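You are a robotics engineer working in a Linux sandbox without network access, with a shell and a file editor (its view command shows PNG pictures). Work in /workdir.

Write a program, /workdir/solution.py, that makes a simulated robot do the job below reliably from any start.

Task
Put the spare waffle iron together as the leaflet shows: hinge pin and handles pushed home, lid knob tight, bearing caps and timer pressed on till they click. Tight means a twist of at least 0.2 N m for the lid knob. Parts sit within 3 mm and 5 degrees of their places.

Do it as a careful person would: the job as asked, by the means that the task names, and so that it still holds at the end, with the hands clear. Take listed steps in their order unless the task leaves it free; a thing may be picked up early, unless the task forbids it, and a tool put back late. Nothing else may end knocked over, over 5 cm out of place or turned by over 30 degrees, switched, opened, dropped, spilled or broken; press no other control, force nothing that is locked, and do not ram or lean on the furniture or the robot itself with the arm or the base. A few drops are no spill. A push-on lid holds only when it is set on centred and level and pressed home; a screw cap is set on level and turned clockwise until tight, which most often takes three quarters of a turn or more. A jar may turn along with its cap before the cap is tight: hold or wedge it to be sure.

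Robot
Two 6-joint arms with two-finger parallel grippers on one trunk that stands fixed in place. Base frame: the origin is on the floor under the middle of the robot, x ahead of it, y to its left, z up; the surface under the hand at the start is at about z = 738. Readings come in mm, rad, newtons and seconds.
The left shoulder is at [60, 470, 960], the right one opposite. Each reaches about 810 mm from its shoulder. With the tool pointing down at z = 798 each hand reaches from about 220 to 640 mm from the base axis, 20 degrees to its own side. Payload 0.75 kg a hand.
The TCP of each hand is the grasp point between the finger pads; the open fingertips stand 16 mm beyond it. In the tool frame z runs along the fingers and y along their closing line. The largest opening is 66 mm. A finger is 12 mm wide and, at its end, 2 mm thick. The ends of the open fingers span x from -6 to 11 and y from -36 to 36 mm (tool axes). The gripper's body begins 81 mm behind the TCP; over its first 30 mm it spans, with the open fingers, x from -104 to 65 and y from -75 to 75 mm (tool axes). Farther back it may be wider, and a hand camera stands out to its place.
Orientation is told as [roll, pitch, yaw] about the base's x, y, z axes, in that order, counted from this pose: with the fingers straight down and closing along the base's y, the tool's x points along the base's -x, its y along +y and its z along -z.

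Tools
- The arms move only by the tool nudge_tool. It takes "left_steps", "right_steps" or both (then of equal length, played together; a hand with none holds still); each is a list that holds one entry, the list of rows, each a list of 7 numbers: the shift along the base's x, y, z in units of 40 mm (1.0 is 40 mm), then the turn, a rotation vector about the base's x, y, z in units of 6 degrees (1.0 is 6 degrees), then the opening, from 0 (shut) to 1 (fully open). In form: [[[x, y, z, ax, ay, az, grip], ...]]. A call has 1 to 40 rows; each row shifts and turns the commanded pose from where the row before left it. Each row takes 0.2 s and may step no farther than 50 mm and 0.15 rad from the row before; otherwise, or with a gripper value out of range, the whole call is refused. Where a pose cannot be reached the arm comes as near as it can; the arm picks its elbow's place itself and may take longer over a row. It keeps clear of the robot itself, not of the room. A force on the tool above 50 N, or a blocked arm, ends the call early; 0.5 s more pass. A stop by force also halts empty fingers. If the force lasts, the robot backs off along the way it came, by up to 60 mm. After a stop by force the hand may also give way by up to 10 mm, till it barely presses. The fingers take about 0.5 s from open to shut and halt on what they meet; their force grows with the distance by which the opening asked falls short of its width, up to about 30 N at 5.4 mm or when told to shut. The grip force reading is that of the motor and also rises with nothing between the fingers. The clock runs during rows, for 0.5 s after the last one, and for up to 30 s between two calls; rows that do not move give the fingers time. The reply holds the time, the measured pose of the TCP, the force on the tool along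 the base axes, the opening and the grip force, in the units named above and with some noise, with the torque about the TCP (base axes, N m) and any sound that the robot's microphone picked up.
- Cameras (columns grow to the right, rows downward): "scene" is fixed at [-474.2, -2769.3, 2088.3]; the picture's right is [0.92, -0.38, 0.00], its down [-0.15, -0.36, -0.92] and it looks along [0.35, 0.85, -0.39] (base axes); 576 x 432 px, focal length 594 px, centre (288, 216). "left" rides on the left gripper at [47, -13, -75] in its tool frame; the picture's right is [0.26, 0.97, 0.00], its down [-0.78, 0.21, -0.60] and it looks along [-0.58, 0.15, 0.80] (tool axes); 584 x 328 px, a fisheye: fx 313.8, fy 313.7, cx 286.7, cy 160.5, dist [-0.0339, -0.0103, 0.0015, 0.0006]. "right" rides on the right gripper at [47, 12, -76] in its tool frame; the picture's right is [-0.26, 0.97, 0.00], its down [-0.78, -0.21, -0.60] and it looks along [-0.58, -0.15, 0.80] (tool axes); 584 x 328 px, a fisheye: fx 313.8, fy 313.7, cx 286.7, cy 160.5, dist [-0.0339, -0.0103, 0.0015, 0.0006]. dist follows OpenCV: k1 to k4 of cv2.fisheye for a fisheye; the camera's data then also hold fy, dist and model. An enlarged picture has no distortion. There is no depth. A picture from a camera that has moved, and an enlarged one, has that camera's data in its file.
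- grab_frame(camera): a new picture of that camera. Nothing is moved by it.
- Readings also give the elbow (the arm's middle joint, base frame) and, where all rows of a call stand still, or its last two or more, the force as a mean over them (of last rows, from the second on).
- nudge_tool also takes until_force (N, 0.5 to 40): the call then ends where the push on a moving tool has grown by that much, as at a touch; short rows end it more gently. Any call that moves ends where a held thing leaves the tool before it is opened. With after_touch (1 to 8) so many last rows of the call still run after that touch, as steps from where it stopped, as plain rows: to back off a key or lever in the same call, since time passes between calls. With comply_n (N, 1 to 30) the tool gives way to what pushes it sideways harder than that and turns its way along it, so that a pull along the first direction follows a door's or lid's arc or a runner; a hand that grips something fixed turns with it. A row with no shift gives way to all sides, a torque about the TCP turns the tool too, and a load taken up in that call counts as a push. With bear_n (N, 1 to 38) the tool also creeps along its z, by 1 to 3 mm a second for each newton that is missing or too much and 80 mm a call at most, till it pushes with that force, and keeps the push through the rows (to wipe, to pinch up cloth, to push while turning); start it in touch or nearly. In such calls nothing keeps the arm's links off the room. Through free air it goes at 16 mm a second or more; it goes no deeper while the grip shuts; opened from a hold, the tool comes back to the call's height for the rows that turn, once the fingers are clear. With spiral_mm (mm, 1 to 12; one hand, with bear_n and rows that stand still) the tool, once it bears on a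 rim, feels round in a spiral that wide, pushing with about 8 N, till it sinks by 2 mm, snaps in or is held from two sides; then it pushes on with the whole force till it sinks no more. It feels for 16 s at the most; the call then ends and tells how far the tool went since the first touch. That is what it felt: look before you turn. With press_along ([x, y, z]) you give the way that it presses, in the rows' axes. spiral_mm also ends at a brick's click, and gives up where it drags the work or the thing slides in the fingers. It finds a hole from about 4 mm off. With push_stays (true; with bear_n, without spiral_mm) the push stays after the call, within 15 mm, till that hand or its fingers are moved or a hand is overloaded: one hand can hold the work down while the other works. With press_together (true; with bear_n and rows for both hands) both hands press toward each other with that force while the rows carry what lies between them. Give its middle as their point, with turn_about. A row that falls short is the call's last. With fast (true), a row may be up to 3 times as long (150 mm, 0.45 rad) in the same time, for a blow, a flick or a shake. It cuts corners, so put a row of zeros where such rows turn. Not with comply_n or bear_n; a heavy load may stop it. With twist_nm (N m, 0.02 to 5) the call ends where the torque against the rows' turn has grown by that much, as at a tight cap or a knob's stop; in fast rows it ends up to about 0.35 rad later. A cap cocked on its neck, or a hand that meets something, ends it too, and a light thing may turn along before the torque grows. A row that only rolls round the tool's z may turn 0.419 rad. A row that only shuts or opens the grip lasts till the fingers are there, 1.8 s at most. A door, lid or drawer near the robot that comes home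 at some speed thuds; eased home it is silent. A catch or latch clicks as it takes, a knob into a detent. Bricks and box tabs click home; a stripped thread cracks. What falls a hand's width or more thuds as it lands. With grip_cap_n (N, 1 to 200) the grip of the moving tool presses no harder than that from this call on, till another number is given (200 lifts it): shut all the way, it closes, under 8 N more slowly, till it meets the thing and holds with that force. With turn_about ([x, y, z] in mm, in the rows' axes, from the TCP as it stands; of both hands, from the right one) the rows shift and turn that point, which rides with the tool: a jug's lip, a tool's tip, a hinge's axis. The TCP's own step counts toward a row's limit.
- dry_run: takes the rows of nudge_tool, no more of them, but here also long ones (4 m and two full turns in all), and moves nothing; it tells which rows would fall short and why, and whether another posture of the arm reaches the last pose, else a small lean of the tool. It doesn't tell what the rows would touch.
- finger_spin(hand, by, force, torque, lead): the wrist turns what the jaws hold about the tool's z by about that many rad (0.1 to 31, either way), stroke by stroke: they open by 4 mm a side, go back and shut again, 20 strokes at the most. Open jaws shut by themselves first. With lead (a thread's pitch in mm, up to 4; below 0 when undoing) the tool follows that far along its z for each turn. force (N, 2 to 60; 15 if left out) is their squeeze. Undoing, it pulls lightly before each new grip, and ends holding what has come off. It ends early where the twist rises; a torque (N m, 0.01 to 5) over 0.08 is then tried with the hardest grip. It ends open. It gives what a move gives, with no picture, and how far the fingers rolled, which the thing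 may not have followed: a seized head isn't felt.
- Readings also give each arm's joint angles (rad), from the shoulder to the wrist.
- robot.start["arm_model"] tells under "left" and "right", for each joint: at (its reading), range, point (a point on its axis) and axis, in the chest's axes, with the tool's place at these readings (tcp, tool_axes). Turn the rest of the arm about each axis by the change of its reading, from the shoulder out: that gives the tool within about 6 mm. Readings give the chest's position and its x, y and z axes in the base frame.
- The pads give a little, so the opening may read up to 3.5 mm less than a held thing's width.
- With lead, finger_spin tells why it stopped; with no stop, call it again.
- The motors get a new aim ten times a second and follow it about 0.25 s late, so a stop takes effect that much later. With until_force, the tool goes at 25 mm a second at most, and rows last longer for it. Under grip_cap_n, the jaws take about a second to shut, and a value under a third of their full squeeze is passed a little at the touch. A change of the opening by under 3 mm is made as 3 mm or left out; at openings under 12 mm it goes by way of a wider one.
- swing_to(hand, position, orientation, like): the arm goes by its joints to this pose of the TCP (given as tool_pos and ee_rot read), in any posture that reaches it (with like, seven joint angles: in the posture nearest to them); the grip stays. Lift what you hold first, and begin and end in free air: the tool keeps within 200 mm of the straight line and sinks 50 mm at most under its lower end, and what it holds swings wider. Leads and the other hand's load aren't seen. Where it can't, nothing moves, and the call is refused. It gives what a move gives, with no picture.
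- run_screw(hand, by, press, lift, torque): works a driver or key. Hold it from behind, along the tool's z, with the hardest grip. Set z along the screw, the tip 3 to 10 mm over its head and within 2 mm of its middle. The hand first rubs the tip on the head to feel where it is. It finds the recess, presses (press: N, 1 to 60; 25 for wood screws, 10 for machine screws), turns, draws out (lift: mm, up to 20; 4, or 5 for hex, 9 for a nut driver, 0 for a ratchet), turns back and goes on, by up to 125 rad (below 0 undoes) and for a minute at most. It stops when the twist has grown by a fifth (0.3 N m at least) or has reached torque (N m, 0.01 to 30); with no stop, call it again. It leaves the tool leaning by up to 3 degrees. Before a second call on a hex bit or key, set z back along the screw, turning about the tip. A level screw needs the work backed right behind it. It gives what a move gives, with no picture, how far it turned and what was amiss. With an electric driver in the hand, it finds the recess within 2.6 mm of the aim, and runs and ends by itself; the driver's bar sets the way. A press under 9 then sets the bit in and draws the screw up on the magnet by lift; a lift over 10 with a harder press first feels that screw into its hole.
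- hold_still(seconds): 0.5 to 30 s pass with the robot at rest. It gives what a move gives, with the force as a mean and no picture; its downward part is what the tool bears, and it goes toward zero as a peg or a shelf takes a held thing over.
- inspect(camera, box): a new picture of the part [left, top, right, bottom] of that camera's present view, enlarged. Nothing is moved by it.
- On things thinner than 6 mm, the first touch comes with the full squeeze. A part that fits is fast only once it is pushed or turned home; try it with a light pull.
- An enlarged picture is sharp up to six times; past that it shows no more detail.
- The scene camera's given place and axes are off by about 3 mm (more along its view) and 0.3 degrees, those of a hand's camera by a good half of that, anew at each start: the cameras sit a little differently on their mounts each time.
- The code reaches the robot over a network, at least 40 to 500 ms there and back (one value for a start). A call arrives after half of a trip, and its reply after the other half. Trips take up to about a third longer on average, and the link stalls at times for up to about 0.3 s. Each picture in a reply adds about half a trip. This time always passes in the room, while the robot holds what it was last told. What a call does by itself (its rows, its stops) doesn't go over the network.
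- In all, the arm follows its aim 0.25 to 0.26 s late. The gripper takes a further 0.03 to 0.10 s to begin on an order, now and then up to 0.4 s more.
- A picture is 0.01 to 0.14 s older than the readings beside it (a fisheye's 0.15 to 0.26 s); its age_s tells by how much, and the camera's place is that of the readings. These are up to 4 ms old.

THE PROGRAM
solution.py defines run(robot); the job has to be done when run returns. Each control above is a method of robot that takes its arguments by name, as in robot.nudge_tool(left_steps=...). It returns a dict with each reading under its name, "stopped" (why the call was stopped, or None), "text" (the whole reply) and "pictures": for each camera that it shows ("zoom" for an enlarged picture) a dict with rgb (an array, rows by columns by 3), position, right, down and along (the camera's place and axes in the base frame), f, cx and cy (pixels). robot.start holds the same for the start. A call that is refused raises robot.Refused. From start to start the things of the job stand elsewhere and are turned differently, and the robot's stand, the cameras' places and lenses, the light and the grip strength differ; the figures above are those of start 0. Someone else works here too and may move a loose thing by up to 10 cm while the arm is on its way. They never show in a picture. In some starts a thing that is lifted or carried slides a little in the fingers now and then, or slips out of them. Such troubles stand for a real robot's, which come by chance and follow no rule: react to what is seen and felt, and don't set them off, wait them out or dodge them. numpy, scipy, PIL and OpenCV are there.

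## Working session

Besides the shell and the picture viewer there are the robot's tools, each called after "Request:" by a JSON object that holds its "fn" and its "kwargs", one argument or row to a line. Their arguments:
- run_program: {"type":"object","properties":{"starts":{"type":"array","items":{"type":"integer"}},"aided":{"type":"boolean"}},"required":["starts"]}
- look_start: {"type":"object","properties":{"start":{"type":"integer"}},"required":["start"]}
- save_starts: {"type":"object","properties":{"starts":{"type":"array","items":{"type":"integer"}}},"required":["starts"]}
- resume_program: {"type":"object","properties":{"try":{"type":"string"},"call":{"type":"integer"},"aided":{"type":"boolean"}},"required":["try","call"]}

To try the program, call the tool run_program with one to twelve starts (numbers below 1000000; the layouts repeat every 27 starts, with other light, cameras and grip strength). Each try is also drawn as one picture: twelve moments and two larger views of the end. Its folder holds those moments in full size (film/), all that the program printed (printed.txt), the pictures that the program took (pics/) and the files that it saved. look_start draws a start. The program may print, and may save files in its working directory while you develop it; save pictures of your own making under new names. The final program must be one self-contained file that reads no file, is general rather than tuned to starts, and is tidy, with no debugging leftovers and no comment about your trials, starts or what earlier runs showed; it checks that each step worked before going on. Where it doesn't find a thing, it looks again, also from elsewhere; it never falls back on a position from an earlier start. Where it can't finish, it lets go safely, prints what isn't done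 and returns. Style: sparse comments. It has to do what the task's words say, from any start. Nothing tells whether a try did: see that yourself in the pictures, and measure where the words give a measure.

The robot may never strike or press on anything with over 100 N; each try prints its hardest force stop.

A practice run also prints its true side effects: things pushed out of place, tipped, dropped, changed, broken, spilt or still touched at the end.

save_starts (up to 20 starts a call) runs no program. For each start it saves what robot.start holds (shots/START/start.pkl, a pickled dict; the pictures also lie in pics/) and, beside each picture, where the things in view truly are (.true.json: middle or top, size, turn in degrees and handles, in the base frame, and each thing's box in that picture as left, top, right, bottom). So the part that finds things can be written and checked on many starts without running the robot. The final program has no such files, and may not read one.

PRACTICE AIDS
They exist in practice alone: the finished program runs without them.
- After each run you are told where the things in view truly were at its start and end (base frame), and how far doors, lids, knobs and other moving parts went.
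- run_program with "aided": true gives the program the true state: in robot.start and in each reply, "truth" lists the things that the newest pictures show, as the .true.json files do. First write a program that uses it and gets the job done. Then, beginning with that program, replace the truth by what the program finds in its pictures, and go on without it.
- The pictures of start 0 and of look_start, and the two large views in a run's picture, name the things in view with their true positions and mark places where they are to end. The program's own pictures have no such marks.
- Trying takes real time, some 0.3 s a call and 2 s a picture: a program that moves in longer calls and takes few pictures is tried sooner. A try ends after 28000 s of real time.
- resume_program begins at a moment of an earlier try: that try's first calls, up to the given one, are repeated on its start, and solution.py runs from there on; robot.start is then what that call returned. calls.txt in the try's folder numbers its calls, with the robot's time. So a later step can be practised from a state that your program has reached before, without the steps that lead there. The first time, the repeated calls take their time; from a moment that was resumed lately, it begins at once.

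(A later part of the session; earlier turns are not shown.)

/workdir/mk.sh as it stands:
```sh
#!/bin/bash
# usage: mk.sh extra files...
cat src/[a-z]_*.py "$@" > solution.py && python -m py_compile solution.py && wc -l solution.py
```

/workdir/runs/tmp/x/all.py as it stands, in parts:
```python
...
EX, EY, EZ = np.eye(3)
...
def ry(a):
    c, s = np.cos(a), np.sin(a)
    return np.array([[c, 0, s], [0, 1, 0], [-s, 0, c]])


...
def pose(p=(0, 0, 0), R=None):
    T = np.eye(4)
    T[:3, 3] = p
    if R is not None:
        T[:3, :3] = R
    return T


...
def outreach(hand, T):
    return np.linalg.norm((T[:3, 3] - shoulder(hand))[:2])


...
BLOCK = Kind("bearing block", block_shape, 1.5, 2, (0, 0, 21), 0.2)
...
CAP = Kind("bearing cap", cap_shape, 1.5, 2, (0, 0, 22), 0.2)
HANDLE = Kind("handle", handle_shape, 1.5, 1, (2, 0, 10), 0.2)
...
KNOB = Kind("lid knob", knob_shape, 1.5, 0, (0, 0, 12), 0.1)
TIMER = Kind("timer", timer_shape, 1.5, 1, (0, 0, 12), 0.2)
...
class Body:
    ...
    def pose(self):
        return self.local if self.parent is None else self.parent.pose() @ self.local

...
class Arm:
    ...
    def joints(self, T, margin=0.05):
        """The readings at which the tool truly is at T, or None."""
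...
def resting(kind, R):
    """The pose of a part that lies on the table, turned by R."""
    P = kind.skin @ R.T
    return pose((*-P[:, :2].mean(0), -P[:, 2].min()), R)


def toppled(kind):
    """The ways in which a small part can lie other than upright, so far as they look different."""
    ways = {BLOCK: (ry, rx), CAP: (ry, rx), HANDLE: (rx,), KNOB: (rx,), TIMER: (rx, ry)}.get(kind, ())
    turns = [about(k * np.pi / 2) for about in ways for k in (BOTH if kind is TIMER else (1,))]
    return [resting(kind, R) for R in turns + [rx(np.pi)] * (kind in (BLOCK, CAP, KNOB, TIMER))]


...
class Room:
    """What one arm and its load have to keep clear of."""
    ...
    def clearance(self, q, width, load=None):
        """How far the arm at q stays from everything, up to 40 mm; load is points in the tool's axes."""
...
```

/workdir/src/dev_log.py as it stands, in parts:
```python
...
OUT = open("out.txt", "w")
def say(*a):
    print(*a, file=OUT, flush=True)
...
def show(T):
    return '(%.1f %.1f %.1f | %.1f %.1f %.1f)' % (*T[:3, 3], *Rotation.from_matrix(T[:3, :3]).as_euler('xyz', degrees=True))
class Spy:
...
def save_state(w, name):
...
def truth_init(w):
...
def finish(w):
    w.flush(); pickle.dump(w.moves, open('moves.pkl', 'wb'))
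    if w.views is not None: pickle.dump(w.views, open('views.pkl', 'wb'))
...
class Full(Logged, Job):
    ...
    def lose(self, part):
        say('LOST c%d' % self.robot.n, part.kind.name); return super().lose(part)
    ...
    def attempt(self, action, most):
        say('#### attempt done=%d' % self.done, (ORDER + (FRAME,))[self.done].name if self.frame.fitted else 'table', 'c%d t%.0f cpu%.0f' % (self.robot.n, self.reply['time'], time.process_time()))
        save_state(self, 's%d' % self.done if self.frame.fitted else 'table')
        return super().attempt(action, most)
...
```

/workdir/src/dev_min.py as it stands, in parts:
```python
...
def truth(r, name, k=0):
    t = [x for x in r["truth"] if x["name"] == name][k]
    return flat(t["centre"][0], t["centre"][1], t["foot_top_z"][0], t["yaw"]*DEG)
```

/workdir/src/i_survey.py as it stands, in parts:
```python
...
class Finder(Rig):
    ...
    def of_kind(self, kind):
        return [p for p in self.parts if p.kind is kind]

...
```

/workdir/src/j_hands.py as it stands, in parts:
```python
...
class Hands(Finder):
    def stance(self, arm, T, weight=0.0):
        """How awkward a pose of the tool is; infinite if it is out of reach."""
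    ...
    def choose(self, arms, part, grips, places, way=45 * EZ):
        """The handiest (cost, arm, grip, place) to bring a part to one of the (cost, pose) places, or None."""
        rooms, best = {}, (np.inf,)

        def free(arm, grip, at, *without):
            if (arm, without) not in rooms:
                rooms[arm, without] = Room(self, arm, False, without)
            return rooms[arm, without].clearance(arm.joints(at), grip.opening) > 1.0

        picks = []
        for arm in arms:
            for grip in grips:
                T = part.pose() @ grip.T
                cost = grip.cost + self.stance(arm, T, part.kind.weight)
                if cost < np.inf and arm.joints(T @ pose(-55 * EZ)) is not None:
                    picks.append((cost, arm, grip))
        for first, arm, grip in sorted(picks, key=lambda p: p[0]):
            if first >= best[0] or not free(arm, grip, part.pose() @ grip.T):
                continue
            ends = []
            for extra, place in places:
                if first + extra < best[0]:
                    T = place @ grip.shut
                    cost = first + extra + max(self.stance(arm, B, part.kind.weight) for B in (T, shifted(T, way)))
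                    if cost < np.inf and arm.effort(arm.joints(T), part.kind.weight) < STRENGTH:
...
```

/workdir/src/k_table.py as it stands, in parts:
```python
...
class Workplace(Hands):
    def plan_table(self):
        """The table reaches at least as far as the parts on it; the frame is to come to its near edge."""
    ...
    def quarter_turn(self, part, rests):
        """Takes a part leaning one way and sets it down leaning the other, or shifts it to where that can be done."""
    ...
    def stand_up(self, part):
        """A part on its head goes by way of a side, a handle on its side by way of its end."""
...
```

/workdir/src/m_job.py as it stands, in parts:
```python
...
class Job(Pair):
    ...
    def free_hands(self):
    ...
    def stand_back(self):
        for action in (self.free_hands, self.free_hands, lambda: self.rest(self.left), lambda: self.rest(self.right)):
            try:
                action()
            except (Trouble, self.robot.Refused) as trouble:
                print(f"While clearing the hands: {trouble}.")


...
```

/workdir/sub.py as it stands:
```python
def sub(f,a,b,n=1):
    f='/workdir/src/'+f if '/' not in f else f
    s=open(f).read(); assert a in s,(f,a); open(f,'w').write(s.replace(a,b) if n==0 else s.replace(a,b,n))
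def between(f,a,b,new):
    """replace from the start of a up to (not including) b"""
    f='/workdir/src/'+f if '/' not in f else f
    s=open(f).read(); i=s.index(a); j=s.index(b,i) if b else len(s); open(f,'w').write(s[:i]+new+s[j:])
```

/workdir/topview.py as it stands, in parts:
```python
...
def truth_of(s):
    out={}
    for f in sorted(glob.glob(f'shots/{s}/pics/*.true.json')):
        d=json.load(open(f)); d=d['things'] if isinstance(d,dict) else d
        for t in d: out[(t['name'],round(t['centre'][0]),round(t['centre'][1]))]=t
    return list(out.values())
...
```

```bash
cd /workdir && cat res.py; cat src/l_pair.py
```

```text
"""res.py RUN STATE 'code' -> builds solution.py that resumes there"""
import sys,glob,base64,zlib,subprocess,re
f=glob.glob(f'runs/{sys.argv[1]}/state_{sys.argv[2]}_*.pkl')[0]; n=int(f[:-4].split('_')[-1])
code=sys.argv[3]
if code.endswith('.py'): code=open(code).read()
blob=base64.b64encode(zlib.compress(open(f,'rb').read())).decode()
body='\n'.join('        '+l for l in code.split('\n'))
open('tmp/exp.py','w').write(f'''
class Dev(Full): pass
BLOB = "{blob}"
def run(robot):
    import traceback
    w = load_state(Dev, robot, BLOB, {n}); w.views = []; w.moves = []; w.reply = robot.start
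    patch(w)
    try:
{body}
    except Exception:
        traceback.print_exc(file=OUT)
    finish(w)
''')
subprocess.run('./mk.sh src/dev_log.py tmp/exp.py',shell=True); print('resume',sys.argv[1],'call',n)


# ---------------------------------------------------------------- parts that take both hands

OVER = 56
BOTH_GRIPS = {HOUSING: (grips_at((-116, 0, 40), EY, 55, play=5.5), grips_at((232, 0, 22), EY, 14.6, play=10)),
              EARED: ([g for g in every_grip(EARED) if apply(g.T, PAD)[1] > 35],
                      [g for g in every_grip(EARED) if apply(g.T, PAD)[1] < -100])}


def passing(poses, step):
    """The poses on a way through the given ones."""
    found = []
    for A, B in zip(poses, poses[1:]):
        far, turned = gap(A, B)
        n = int(max(far, 300 * turned) / step) + 1
        found += [blend(A, B, (k + 1) / n) for k in range(n)]
    return found


def level_with(T, B):
    return shifted(T, (B - T)[2, 3] * EZ)


class Pair(Fitter):
    def plan_both(self, seat, start, rooms=None):
        """The handiest (cost, left grip, right grip) to bring a part from start to its seat, or None."""
        rooms = rooms or [Room(self, arm, False, [seat.part]) for arm in self.arms]
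        way = [start, level_with(start, seat.pose(OVER))]
        way += passing([way[1], seat.pose(OVER)], 110) + [seat.pose(seat.short)]
        options = []
        for arm, room, grips in list(zip(self.arms, rooms, BOTH_GRIPS[seat.kind]))[::-1]:
            options.insert(0, [])
            rated = [(g.cost + self.worst_stance(arm, [T @ g.T for T in way], seat.kind.weight / 2), g) for g in grips]
            for cost, g in sorted(rated, key=lambda r: r[0]):
                if cost < np.inf and len(options[0]) < 5 and arm.joints(start @ g.T @ pose(-55 * EZ)) is not None:
                    spare = [room.clearance(arm.joints(T @ g.T), g.opening) for T in (start, seat.pose(seat.short + 3))]
                    if min(spare) > 0.5:
                        options[0].append((cost + max(0, 9 - spare[0]) / 12, g, apply(g.T, hand_points(g.opening))))
            if not options[0]:
                return None
        pairs = [(a + b, left, right) for a, left, P in options[0] for b, right, Q in options[1]
                 if nearest(cKDTree(P), Q, 50).min() > 48]
        return min(pairs, key=lambda p: p[0], default=None)

    def better_places(self, seat, places):
        """Those poses on the table from which both hands take a part clearly more easily than from where it lies."""
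        if seat.part.parent is not self.table:
            return []
        now = self.plan_both(seat, seat.part.pose())
        rooms = [Room(self, arm, False, [seat.part] + self.loose_small()) for arm in self.arms]
        plans = [(self.plan_both(seat, self.table.pose() @ T, rooms), T) for T in places]
        return sorted(((plan[0], T) for plan, T in plans if plan and (not now or plan[0] < now[0] - 0.6)), key=lambda p: p[0])

    def stage_housing(self, seat):
        places = self.better_places(seat, [T for _, T in sorted(self.housing_places(), key=lambda p: p[0])[:72:3]])
        if places:
            self.move_large(self.housing, self.left, places)

    def free_way(self, part, goal, room):
        """Stops by which a flat part gets over the table to goal, or None."""
        start, dice, rim = part.pose(), self.belief.dice, part.kind.coarse
        rim = rim[np.linalg.norm(rim[:, :2], axis=1) > 84]
        spare = lambda stops: nearest(room.things, [apply(T, rim) for T in passing([start] + stops, 15)], 22).min(1)
        best = np.inf, [shifted(blend(start, goal, k / 4), (0, 40, 0)) for k in (1, 2, 3)] + [goal]
        for k in range(450):
            stops, step = list(best[1]), dice.randn(4) * (40, 40, 0, 0.4) * dice.rand()
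            stops[k % 3] = stops[k % 3] @ flat(*step)
            best = min(best, (np.sum(1 + np.maximum(0, 22 - spare(stops)) ** 3 / 80), stops), key=lambda b: b[0])
        return best[1] if spare(best[1]).min() > max(3, 8 - 2 * self.tries) else None

    def plan_slide(self, part, goal, room):
        """A grip and the stops by which the left hand draws a part over the table to goal, or None."""
        arm, start = self.left, part.pose()
        stops = self.free_way(part, min(alike(part.kind, goal), key=lambda T: gap(T, start)[1]), room)
        poses = [start] + passing([start] + (stops or []), 25)
        rated = [(g.cost + self.worst_stance(arm, [start @ g.T @ pose(-55 * EZ)] + [T @ g.T for T in poses]), g)
                 for g in every_grip(part.kind) if stops]
        for cost, grip in sorted(rated, key=lambda r: r[0]):
            if cost < np.inf and all(room.clearance(arm.joints(T @ grip.T), grip.opening) > 3 for T in poses):
                return grip, stops
        return None

    def slide(self, arm, part, grip, stops):
        self.reach_for(arm, part, grip)
        self.grasp(arm, part, grip)
        arm.borne, arm.borne_at, arm.touching = part.kind.weight / 4, PAD, None
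        try:
            for T in passing([part.pose()] + stops, 90):
                self.glide(arm, shifted(T, 5 * EZ) @ inv(part.local), 8)
            arm.touching = self.table
            self.advance(arm, lambda: stops[-1] @ inv(part.local), -EZ, 4.0, 2.0)
        finally:
            local = self.laid_like(part, UPRIGHT)
            self.let_go(arm, self.table, local, lying(local, 2.0, 2.0))
        self.sight(arm, part)

    def stage_eared(self, seat):
        """Draws the grid to the frame's front left corner, where the right hand gets at one of its ears."""
        part, corner = seat.part, apply(self.frame.local, (-270, -20, 0))
        places = [T for turn in (25, 40, 55) for _, T in sorted(
            self.spots(part, [flat(0, 0, 0, turn * DEG)], 14, self.loose_small()),
            key=lambda spot: np.linalg.norm(spot[1][:3, 3] - corner))[:40:4]]
        self.face_right(part)
        room = Room(self, self.left, False, [part] + self.loose_small())
        for _, T in self.better_places(seat, places):
            if plan := self.plan_slide(part, self.table.pose() @ T, room):
                swept = [apply(B, EARED.coarse) for B in passing([part.pose()] + plan[1], 25)]
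                self.clear_spot(np.vstack(swept + [apply(T, 1.25 * EARED.coarse)]))
                self.slide(self.left, part, *plan)
                return self.face_right(part)

    def face_right(self, part):
        """Both ears are alike; the one that the right hand takes counts as the front one."""
        if part.pose()[:2, 1] @ (1, 0.5) < 0:
            part.put(part.parent, part.local @ flat(0, 0, 0, np.pi), spread(1.5, 1.5, 0.5, 0.3, 0.3, 1.5))

    def holders(self, part):
        return [arm for arm in self.arms if arm.held is part and arm.has_hold()]

    def carry(self, part, goals, step):
        """Moves a part through some poses with the hands that hold it."""
        arms, now, helper = self.holders(part), part.pose(), self.other(part.parent)
        poses = passing([now] + goals, step)
        paths = {arm: [arm.joints(T @ inv(now) @ arm.pose(), 0.0) for T in poses] for arm in arms}
        if any(q is None for path in paths.values() for q in path):
            raise Trouble(f"the hands do not reach with the {part.kind.name}")
        pad = lambda arm: apply(inv(part.pose()) @ arm.pose(), PAD)
        pivot, was = pad(part.parent), pad(helper)
        if not self.send({arm: arm.rows(path) + arm.still(2) for arm, path in paths.items()}):
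            raise Trouble(f"the hands were stopped with the {part.kind.name}")
        for arm in arms:
            if arm.touching is None:
                arm.learn()
        if helper in arms:
            turn = np.cross(unit(was - pivot), unit(pad(helper) - pivot))
            part.local = part.local @ pose(pivot, rot(turn)) @ pose(-pivot)

    def study_by_both(self, part, much=1.0):
        if len(self.holders(part)) < 2:
            raise Trouble(f"the {part.kind.name} slipped out")
        pivot = pose(apply(inv(part.local), PAD))
        doubt = lambda k: part.loosen(seen_from(pivot, spread(0.8, 0.6, 0.8, 1.0, 0.5, 0.3) * k * k))
        doubt(much)
        for arm in self.arms:
            view = self.picture(arm)
            self.search(view, [part], doubt)
            self.measure_work(view)

    def lower_by_both(self, seat):
        part = seat.part
        for k in range(4):
            for out in (12, 5, 3):
                self.study_by_both(part)
                self.carry(part, [seat.pose(seat.depth + out)], 4)
            for arm in self.arms:
                arm.touching = seat.base
            for out in [*range(seat.depth, int(seat.short) - 1, -3)] + [-2] * (not seat.short):
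                sway = [shifted(seat.pose(out + 2), 0.8 * k * seat.across(a)) for a in range(7) if k and out > 3]
                self.carry(part, sway + [seat.pose(out)], 2)
            self.unsettle()
            self.study_by_both(part)
            self.report(seat)
            if seat.out() < 1.5 * seat.short + 2.5 and seat.turned() < 4:
                return
            self.carry(part, [seat.pose(seat.depth + 12)], 4)
            for arm in self.arms:
                arm.touching = None
        raise Trouble(f"the {part.kind.name} does not go in")

    def share_load(self, part):
        levers = [np.linalg.norm(apply(part.pose(), part.kind.centre) - arm.pose()[:3, 3]) for arm in self.arms]
        for arm, lever in zip(self.arms, levers[::-1]):
            arm.held, arm.slipped, arm.touching = part, False, None
            arm.borne, arm.borne_at = part.kind.weight * lever / sum(levers), PAD

    def bring_by_both(self, seat, lead):
        """Lifts a part over the posts and lowers it into its seat; lead is the hand with the firmer grip."""
        part, start = seat.part, (seat.part.parent, seat.part.local)
        plan = self.plan_both(seat, part.pose())
        if plan is None:
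            raise Trouble(f"the hands do not both get at the {part.kind.name}")
        for arm, arm.hold in zip(self.arms, plan[1:]):
            self.reach_for(arm, part, arm.hold)
        for arm in self.arms:
            arm.grip = 0.0
        self.send({arm: arm.still(5) for arm in self.arms})
        part.put(lead, inv(lead.pose()) @ part.pose(), spread(1, 1, 0.5, 1, 0.5, 0.5))
        self.share_load(part)
        try:
            if len(self.holders(part)) < 2:
                raise Trouble(f"the fingers missed the {part.kind.name}")
            self.carry(part, [shifted(part.pose(), 25 * EZ)], 5)
            self.study_by_both(part, 2)
            self.carry(part, [level_with(start[0].pose() @ start[1], seat.pose(OVER)), seat.pose(OVER)], 11)
            self.lower_by_both(seat)
        except Trouble:
            self.bring_down(seat, start)
            raise

    def bring_down(self, seat, start):
        """Ends a carry that has gone wrong: back at its start if that can be, else where the part is."""
        part, ends = seat.part, [start, (seat.base, seat.local)]
        holders, over_start = self.holders(part), level_with(start[0].pose() @ start[1], seat.pose(OVER))
        below = [end for end in ends if np.linalg.norm((end[0].pose() @ end[1] - part.pose())[:2, 3]) < 20]
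        end = None
        try:
            if len(holders) == 1:
                part.put(holders[0], inv(holders[0].pose()) @ part.pose(), spread(1, 1, 1, 1, 1, 1))
                self.leave(self.other(holders[0]))
                if not below:
                    self.catch_again(part, holders[0])
            if len(self.holders(part)) == 2 and not (below and below[0] is start):
                self.carry(part, [level_with(part.pose(), over_start), over_start], 8)
                below = [start]
            if holders:
                self.carry(part, [below[0][0].pose() @ below[0][1]], 5)
                end = below[0]
        finally:
            if end is None:
                for arm in self.holders(part):
                    self.advance(arm, lambda: level_with(arm.pose(), shifted(self.table.pose(), 30 * EZ)), -EZ, 3.0, step=8.0)
            self.release_by_both(part, *(end or (self.table, self.laid_like(part, UPRIGHT))))
            if end is None:
                self.lose(part)
                self.dropped.append(part.kind)

    def catch_again(self, part, holder):
        """Takes hold again of the end that has slipped from one hand, and lifts it as it was."""
        arm, level, held, fits = self.other(holder), part.pose(), part.local, []
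        holder.touching = part
        views = [self.picture(eye) for eye in self.arms]
        for angle in np.arange(-48, 49, 4) * DEG:
            local = pose(PAD, ry(angle)) @ pose(-PAD) @ held
            cov = seen_from(inv(local) @ pose(PAD), spread(2, 1, 2, 2, 2.5, 2))
            part.put(holder, local, cov)
            if part.centre()[2] < apply(level, part.shape.middle)[2] + 1:
                found = [self.expect(view, part).best(self.belief.dice) for view in views]
                fits.append((sum(max(0, f.worth() - 0.35) * min(f.shown, 120) for f in found), local, cov))
        part.put(holder, *max(fits, key=lambda f: f[0])[1:])
        if not any([self.measure(view, part) for view in views]):
            raise Trouble(f"the {part.kind.name} hangs out of sight")
        _, arm.hold = self.handiest([arm], part, BOTH_GRIPS[part.kind][self.arms.index(arm)], [level])
        self.reach_for(arm, part, arm.hold)
        self.set_grip(arm, 0)
        self.share_load(part)
        if not arm.has_hold():
            raise Trouble(f"the fingers missed the {part.kind.name}")
        self.carry(part, [level], 5)

    def leave(self, arm):
        arm.held, arm.borne = None, 0.0
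        self.relax(arm)
        self.draw_back(arm, arm.hold.opening)

    def release_by_both(self, part, base, local):
        arms = [arm for arm in self.arms if arm.held is part]
        part.put(base, local, spread(2, 2, 2, 2, 1, 1))
        part.fitted = base is not self.table
        for arm in arms:
            arm.borne, arm.held, arm.touching = 0.0, None, part
        self.relax(*arms)
        for arm in arms:
            arm.grip = arm.hold.opening / 66
        self.send({arm: arm.still(4) for arm in arms})
        for arm in arms:
            self.draw_back(arm, arm.hold.opening)
```

```bash
cd /workdir && cat > tmp/p.py <<'E'
from sub import *
sub('j_hands.py','''        def free(arm, grip, at, *without):
            if (arm, without) not in rooms:
                rooms[arm, without] = Room(self, arm, False, without)
            return rooms[arm, without].clearance(arm.joints(at), grip.opening) > 1.0
''','''        def free(arm, grip, at, *without):
            if (arm, without) not in rooms:
                rooms[arm, without] = Room(self, arm, False, without)
            return (arm.joints(at @ pose(-55 * EZ)) is not None
                    and rooms[arm, without].clearance(arm.joints(at), grip.opening) > 1.0)
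''')
sub('j_hands.py','''        picks = []
        for arm in arms:
            for grip in grips:
                T = part.pose() @ grip.T
                cost = grip.cost + self.stance(arm, T, part.kind.weight)
                if cost < np.inf and arm.joints(T @ pose(-55 * EZ)) is not None:
                    picks.append((cost, arm, grip))
''','''        picks = [(g.cost + self.stance(arm, part.pose() @ g.T, part.kind.weight), arm, g) for arm in arms for g in grips]
''')
E
PYTHONPATH=. python tmp/p.py
sed -i "s|f=glob.glob(f'runs/{sys.argv\[1\]}/state_{sys.argv\[2\]}_\*.pkl')\[0\]|f=glob.glob(f'runs/{sys.argv[1]}/state_{sys.argv[2]}'+('.pkl' if '_' in sys.argv[2] else '_*.pkl'))[0]|" res.py; grep -n "glob.glob" res.py
cat > exp16.py <<'E'

def topple(w, part, n):
    goal = toppled(part.kind)[n]
    way = [resting(HANDLE, ry(-np.pi / 2)), goal] if part.kind is HANDLE else [toppled(part.kind)[0], goal] if goal[2, 2] < -0.7 else [goal]
    for rest in way:
        for _ in range(3):
            if part.pose()[2, :3] @ rest[2, :3] < 0.9:
                w.quarter_turn(part, [rest])
def run(robot):
    import traceback
    w = Full(Spy(robot)); w.moves = []
    k = int(abs(w.robot.truth[0][1][0, 3]) + abs(w.robot.truth[0][1][1, 3]))
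    truth_init(w); w.plan_table()
    for p in w.parts: p.trust, p.sense = 3, 1
    cases = [[(HANDLE, 0), (TIMER, 4), (BLOCK, 0)], [(KNOB, 0), (CAP, 2), (TIMER, 2)], [(BLOCK, 2), (KNOB, 1), (CAP, 0)], [(CAP, 1), (BLOCK, 1), (TIMER, 1), (HANDLE, 0)]][k % 4]
    for kind, n in cases:
        try:
            part = min(w.of_kind(kind), key=lambda p: abs(outreach('right', p.pose()) - 470))
            say('#### CASE', kind.name, n, 'c%d' % w.robot.n)
            save_state(w, 'a%s%d' % (kind.name[-3:], n))
            topple(w, part, n)
            say('#### TOPPLED', show(part.pose()), [t for k, T, t in w.robot.truth if k is kind], 'c%d' % w.robot.n)
            w.lose(part); w.dropped.append(kind)
            save_state(w, 'b%s%d' % (kind.name[-3:], n))
            def go():
                for p in w.of_kind(kind):
                    say('#### FOUND', show(p.pose()), 'c%d' % w.robot.n); w.stand_up(p)
            Job.attempt(w, go, 4)
            say('#### DONE', [(t['centre'], t['tilt']) for k, T, t in w.robot.truth if k is kind], 'c%d' % w.robot.n)
        except Exception:
            traceback.print_exc(file=OUT); say('#### FAILED')
            try: w.free_hands()
            except Exception: traceback.print_exc(file=OUT)
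    w.stand_back(); finish(w)
E
python - <<'E'
from topview import truth_of
for s in range(27):
    t=truth_of(s)[0]; print(s, t['name'][-5:], int(abs(t['centre'][0])+abs(t['centre'][1]))%4, end=' | ')
E
cat src/i_survey.py
```

```text
3:f=glob.glob(f'runs/{sys.argv[1]}/state_{sys.argv[2]}'+('.pkl' if '_' in sys.argv[2] else '_*.pkl'))[0]; n=int(f[:-4].split('_')[-1])
0 frame 0 | 1 frame 3 | 2 frame 3 | 3 frame 2 | 4 frame 0 | 5 frame 2 | 6 frame 3 | 7 frame 1 | 8 frame 0 | 9 frame 2 | 10 frame 2 | 11 frame 0 | 12 frame 1 | 13 frame 2 | 14 frame 1 | 15 frame 3 | 16 frame 2 | 17 frame 1 | 18 frame 0 | 19 frame 3 | 20 frame 1 | 21 frame 0 | 22 frame 2 | 23 frame 1 | 24 frame 0 | 25 frame 1 | 26 frame 0 | 

# ---------------------------------------------------------------- looking over the table

LARGE = (FRAME, EARED, BOSSED, LID, HOUSING, PAN)
SMALL = (BLOCK, HANDLE, PIN, TIMER, CAP, KNOB)
PAIRS = (BLOCK, HANDLE, CAP)
LOOKS = {"right": ((400, -560), (690, -620), (640, -360), (590, -150), (380, -260), (380, -80)),
         "left": ((400, 260), (680, 380), (630, 140), (560, -80), (380, -20))}
MIDDLES = ((600, -150), (660, -230), (560, -60), (700, -80), (500, -260), (450, -100), (600, 80), (600, -400))
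STENCILS = {}


def mouth_shape():
    s = Shape(1.0)
    s.prism(rectangle(pm(8), pm(6.1, 10))[::-1], (-35.6, 20), "x", caps=(CREASE, None), sides=False)
    return s.done()


MOUTH = mouth_shape()


def telltale(kind, X):
    """The edges that tell a part from one that is much like it, or from itself turned round."""
    x, y, z = X.T
    return {EARED: abs(y) > 88, HOUSING: (z > 28) | (x > 182), PAN: z > 17, LID: abs(x) > 97}.get(kind, z > 16)


def by_pieces(fit, kind):
    """For each third of a part and for its telltale: the share that is in view, and how much of that fits."""
    eye = inv(fit.C)[:3, 3]
    X, seen, _ = fit.shape.facing(eye)
    seen[seen] = ~fit.shape.hides(X[seen], eye)
    along = X[:, np.ptp(X[:, :2], axis=0).argmax()]
    third = np.digitize(along, np.percentile(along[seen], (33, 67)))
    pieces = np.array([third == 0, third == 1, third == 2, telltale(kind, X)])
    t = fit.trace(9999)
    if len(t.uv) < 12:
        return np.zeros((2, 4))
    t.search(4)
    trust = t.pull(fit.C, max(1.0, 0.25 * fit.view.cam.f[0] / np.linalg.norm(eye)))[1]
    shown = pieces[:, t.index].sum(1)
    return shown / (pieces[:, seen].sum(1) + 1e-9), pieces[:, t.index] @ trust / (shown + 1e-9)


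class Trial:
    """A kind of part tried at a place in a view."""

    def __init__(self, kind, local, fit, bar):
        self.kind, self.local, self.fit, self.rank, self.good = kind, local, fit, 0.0, False
        if fit.shown > (60 if kind in LARGE else 10) and fit.strain < 30:
            shares, fits = by_pieces(fit, kind)
            worth = fit.worth() - max(0.0, 0.5 - tint(fit.view, kind, fit.C))
            self.rank = worth + 0.4 * (fits[3] - 0.5) * (shares[3] > 0.2) - 0.12 * (kind in (PAN, BOSSED))
            self.good = worth > bar and fits.min() > 0.35 and shares.min() > (0.4 if kind in LARGE else 0.7)


class Finder(Rig):
    def __init__(self, robot):
        super().__init__(robot)
        self.probe = Part(self.belief, KNOB, self.table, np.eye(4), np.zeros((6, 6)))
        self.turn, self.leads, self.handled, self.dropped = 0, [], [], []

    def of_kind(self, kind):
        return [p for p in self.parts if p.kind is kind]

    def missing(self):
        return [k for k in LARGE + SMALL if len(self.of_kind(k)) < 1 + (k in PAIRS)]

    def unexplained(self, view, claimed=()):
        """The pixels that show no known thing."""
        back, other = inv(view.arm.eye.pose()), self.other(view.arm)
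        covered = np.zeros(view.free.shape, np.uint8)
        clouds = [(apply(p.pose(), p.kind.coarse), 7) for p in self.parts] + [(P, 7) for P in claimed] + [
            (self.leaflet, 11), (apply(other.pose(), hand_points(66)), 15), (other.limbs(), 45)]
        for P, radius in clouds:
            P = apply(back, P)
            P = P[P[:, 2] > 20]
            sizes = radius * view.cam.f[0] / np.linalg.norm(P, axis=1)
            for uv, size in zip(view.cam.pixels(P).round().astype(int).tolist(), sizes.round().astype(int).tolist()):
                cv2.circle(covered, uv, size, 1, -1)
        return covered == 0

    def candidates(self, view, kind, free):
        if kind not in STENCILS:
            STENCILS[kind] = [(rest, Stencil(kind, rest)) for rest in [UPRIGHT] + toppled(kind)]
        eye, found = inv(self.table.pose()) @ view.arm.eye.pose(), []
        low, high = np.maximum(eye[:2, 3] - 430, (260 if kind in LARGE else 200, -860)), np.minimum(eye[:2, 3] + 430, (880, 620))
        for rest, stencil in STENCILS[kind][:None if self.turn or kind in self.handled else 1]:
            sweep = Sweep(view, inv(eye), stencil, low, high, free)
            found += [(score, [T @ rest for T in poses])
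                      for score, poses in sweep.places(kind.turns if abs(rest[2, 2]) > 0.5 else 1, 2 if kind in LARGE else 3)]
        return [(score, poses) for score, poses in found if np.linalg.norm((poses[0] - eye)[:3, 3]) < 600]

    def anywhere(self, kind, local):
        """How little is known of a part's pose at first; a large one that was dropped may lean on something."""
        return lying(local, 60, 30) + spread(0, 0, 8, 5, 5, 0) * (kind in LARGE and kind in self.dropped)

    def trial(self, view, kind, local, leeway):
        probe = self.probe
        probe.kind, probe.shape = kind, kind.shape
        probe.put(self.table, local, self.anywhere(kind, local))
        wide = self.expect(view, probe)
        sight, up = unit(kind.shape.middle - inv(wide.C0)[:3, 3]), local[2, :3]
        pinned = np.zeros((6, 6))
        pinned[:3, :3] = (np.eye(3) - np.outer(sight, sight)) / leeway ** 2
        pinned[3:, 3:] = np.outer(up, up) * (kind.shape.size / leeway) ** 2
        S = np.linalg.inv(np.linalg.inv(wide.S) + pinned)
        wide.C = Fit(view, kind.shape, wide.C0, (S + S.T) / 2, wide.others).best(self.belief.dice).C
        return Trial(kind, local, wide.refine(), 0.58 - 0.04 * self.turn)

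    def adopt(self, trial):
        kind, local, fit, view = trial.kind, trial.local, trial.fit, trial.fit.view
        part = next((p for p in self.lost if p.kind is kind), None)
        if part is None:
            part = Part(self.belief, kind, self.table, local, self.anywhere(kind, local))
        else:
            self.lost.remove(part)
            part.put(self.table, local, self.anywhere(kind, local))
        self.belief.take(view.arm.eye, part, fit)
        part.trust, part.sense = 1, 0.0
        self.parts.append(part)
        self.record(view, part, fit, True)
        self.check_ends(view, part)

    def crowded(self, kind, local):
        P = apply(self.table.pose() @ local, kind.coarse)
        return any((nearest(cKDTree(apply(p.pose(), p.kind.coarse)[:, :2]), P[:, :2], 6) < 6).mean() > 0.2
                   for p in self.parts if p.parent is self.table)

    def find_large(self, view):
        """The best fit goes first; one that is too little in view is not taken, but keeps others off its place."""
        free, claimed = self.unexplained(view), []
        hints = [(kind, view.arm.eye.pose(), self.table.pose() @ T) for kind in self.missing() if kind in LARGE
                 for score, poses in self.candidates(view, kind, free) if score > 0.2 for T in poses]
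        while hints:
            trials = [self.trial(view, kind, self.sighted_anew(view, eye, T), 5.0) for kind, eye, T in hints]
            self.noted(view, trials)
            best = max(trials, key=lambda t: t.rank)
            if best.good:
                self.adopt(best)
            elif best.rank > 0.55:
                claimed.append(apply(view.arm.eye.pose() @ best.fit.C, best.kind.coarse))
                self.follow_up(best)
            hints = [h for h, t in zip(hints, trials) if t.rank > 0.35 and t.kind in self.missing()
                     and t is not best and (gap(t.local, best.local)[0] > 100 or best.rank < 0.55 and not best.good)]
        return claimed

    def sighted_anew(self, view, eye, T):
        """The place on the table that a view shows where it showed T, when its camera was thought to be at eye."""
        now = inv(self.table.pose()) @ view.arm.eye.pose()
        T = now @ inv(eye) @ T
        return flat(*(now + (T - now) * now[2, 3] / (now - T)[2, 3])[:2, 3], 0, yaw_of(T))

    def find_small(self, view, claimed):
        """Each place that may show a small part is enlarged, and all kinds that come into question are tried on it."""
        free, arm = self.unexplained(view, claimed), view.arm
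        hints = [(score, kind, T) for kind in self.missing() if kind in SMALL
                 for score, poses in self.candidates(view, kind, free) if score > 0.45 for T in poses]
        for _, _, at in sorted(hints, key=lambda h: -h[0]):
            here = [h for h in hints if gap(h[2], at)[0] < 25]
            hints = [h for h in hints if gap(h[2], at)[0] >= 25]
            here = [(kind, T) for _, kind, T in here if kind in self.missing() and not self.crowded(kind, T)]
            if here:
                close = self.picture(arm, apply(self.table.pose() @ at, (0, 0, 15)), 130)
                trials = [self.trial(close, kind, T, 3.0) for kind, T in here]
                self.noted(close, trials)
                best = max(trials, key=lambda t: t.rank)
                if best.good:
                    self.adopt(best)
                else:
                    self.follow_up(best)

    def follow_up(self, trial):
        if trial.rank > 0.68 - 0.06 * self.turn:
            self.leads.append((trial.kind, trial.fit.view.arm.eye.pose() @ trial.fit.C))

    def noted(self, view, trials):
        pass

    def check_ends(self, view, part):
        """A handle is open at one end only; True if it turns out to lie the other way round."""
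        if part.kind is not HANDLE:
            return False
        fit, flip = self.expect(view, part), flat(0, 0, 0, np.pi)
        for k, C in ((1, fit.C), (-1, fit.C @ flip)):
            sight = inv(C)[:3, 3] - (-37, 0, 10)
            pixels = -unit(sight)[0] * 12 * view.cam.f[0] / np.linalg.norm(sight)
            t = Trace(view, MOUTH, C, fit.others)
            if pixels > 9 and len(t.uv) > 35:
                t.search(4)
                shown = t.pull(C, 1.0 + pixels / 30)[1].mean()
                part.sense += k * (shown - 0.52) * min(pixels / 15, 2.0)
                self.noted_end(view, part, k, pixels, shown)
        if part.sense < 0:
            part.sense = -part.sense
            part.put(part.parent, part.local @ flip, spread(1.5, 1.5, 0.5, 0.5, 0.5, 1.5))
            return True
        return False

    def noted_end(self, *a):
        pass

    def measure_all(self, view, but=None, within=420):
        """Checks the parts near the camera; one that is missed in plain view too often counts as lost."""
        eye = view.arm.eye.pose()[:3, 3]
        near = [p for p in self.parts if p is not but and np.linalg.norm(p.centre() - eye) < within]
        for part in sorted(near, key=lambda p: (p.trust < 2, -p.shape.size)):
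            if part.trust < 2 and not self.in_plain_view(view, part):
                continue
            seen = self.measure(view, part, 0.41 if part.trust > 1 else 0.51 - 0.03 * self.turn)
            part.trust = min(3, part.trust + (seen is True) - (seen is False and self.in_plain_view(view, part)))
            if part.trust <= 0 and part.parent is self.table and not part.fitted:
                self.lose(part)

    def scan(self, arm):
        view = self.picture(arm)
        self.measure_all(view, within=640)
        self.find_small(view, self.find_large(view))

    def find_mouth(self, arm, part):
        """Looks at a handle from one of its ends."""
        sideways = lambda T: -abs(unit((T @ arm.eye.local)[:3, 3] - part.centre()) @ part.pose()[:3, 0])
        poses = [T for far in (230, 300, 380) for T in self.viewpoints(arm, part.centre(), far, (45, 35, 55))]
        if self.go_to_any(arm, sorted(poses, key=lambda T: sideways(T) + 0.1 * self.belief.dice.rand())):
            self.measure_all(self.picture(arm))
            close = self.picture(arm, part.centre(), 110)
            if part in self.parts and self.measure(close, part) and self.check_ends(close, part):
                self.measure(close, part)

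    def in_plain_view(self, view, part):
        fit = self.expect(view, part)
        return by_pieces(fit, part.kind)[0].mean() > 0.7 and np.linalg.norm(fit.C[:3, 3]) < 540

    def look_at(self, arm, at, distance):
        at = at + self.belief.dice.randn(3) * (20, 20, 0) * self.turn
        steepness = np.roll((70, 60, 50, 40), -self.turn)
        if self.go_to_any(arm, self.viewpoints(arm, at, distance, steepness, (290, 120))):
            self.scan(arm)

    def spot_frame(self, view):
        known, self.parts = self.parts, []
        trials = [self.trial(view, FRAME, T @ flat(0, 0, 0, np.pi * (T[0, 1] < 0)), 5.0)
                  for _, poses in self.candidates(view, FRAME, view.free) for T in poses]
        self.parts = known
        self.noted(view, trials)
        best = max(trials, key=lambda t: t.rank, default=None)
        if best is None or not best.good:
            return False
        if self.parts:
            fit = self.expect(view, self.parts[0])
            fit.C = best.fit.C
            self.belief.take(view.arm.eye, self.parts[0], fit.refine())
            self.record(view, self.parts[0], fit, True)
            return fit.strain < 25
        self.adopt(best)
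        return True

    def view_frame(self, arm, wrists):
        """Measures the frame with the wrist turned in some ways; returns how often that worked."""
        frame, seen = self.parts[0], 0
        for wrist in wrists:
            self.leaflet = apply(frame.pose(), crust(corners(pm(260), (135, 345), (0, 275)), 12.0))
            rated = [(np.abs(arm.joints(T)[3::2] - wrist).sum() + max(0, far - 480) / 60, T) for far in (400, 480, 560, 640)
                     for T in self.viewpoints(arm, frame.centre(), far, (60, 70, 50, 40))]
            if self.go_to_any(arm, [T for _, T in sorted(rated, key=lambda r: r[0])]):
                seen += bool(self.measure(self.picture(arm), frame, 0.5))
        return seen

    def get_bearings(self, arm):
        """A hand's camera points some degrees off at first; views of the frame from several sides tell how far."""
        before, parts = self.belief.snapshot(), list(self.parts)
        for k, spot in enumerate(MIDDLES):
            self.turn = k // 3
            at = parts[0].centre() + (*np.subtract(spot, MIDDLES[0]) / 3, 0) if parts else apply(self.table.pose(), (*spot, 0))
            steepness = np.roll((70, 60, 50, 40), -self.turn)
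            if self.go_to_any(arm, [T for far in (450, 540) for T in self.viewpoints(arm, at, far, steepness, (290, 120))]):
                if self.spot_frame(self.picture(arm)) and self.view_frame(arm, ((0.5, 1), (-0.5, -1), (0, 0))) > 1:
                    self.parts[0].trust = 3
                    return
            self.belief.restore(before)
            self.parts = list(parts)
        raise Trouble("the frame is not found")

    def survey(self):
        """Looks over the table till each part has been seen twice, in each round from other places."""
        self.handled = [p.kind for p in self.lost]
        arms = self.arms if self.lost and self.lost[0].centre()[1] > 0 else self.arms[::-1]
        for self.turn in range(4):
            for arm in arms:
                mine = lambda T: outreach(arm.hand, T) < outreach(self.other(arm).hand, T)
                self.leads += [(p.kind, p.pose()) for p in self.lost if mine(p.pose()) and not self.turn]
                looks = list(LOOKS[arm.hand])
                for _ in range(16):
                    self.leads = [(k, T) for k, T in self.leads if k in self.missing()]
                    lead = next((k for k, (_, T) in enumerate(self.leads) if mine(T)), None)
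                    if lead is not None and (self.lost or not looks):
                        kind, T = self.leads.pop(lead)
                        self.look_at(arm, apply(T, kind.shape.middle), 300 + kind.shape.size)
                        self.leads = [(k, B) for k, B in self.leads if gap(T, B)[0] > 60]
                    elif looks and self.missing():
                        self.look_at(arm, apply(self.table.pose(), (*looks.pop(0), 0)), 450 - 35 * self.turn)
                for part in list(self.parts):
                    if part in self.parts and part.trust < 2 and mine(part.pose()):
                        self.look_at(arm, part.centre(), 260 + part.shape.size)
                for part in self.of_kind(HANDLE):
                    if part.sense < 0.25 and mine(part.pose()) and not part.fitted:
                        self.find_mouth(arm, part)
                self.rest(arm)
        self.turn = 0
        if self.missing():
            raise Missing("not found: " + ", ".join(kind.name for kind in self.missing()))
```

```bash
cd /workdir && ./mk.sh src/dev_log.py exp16.py
```

```text
3682 solution.py
```

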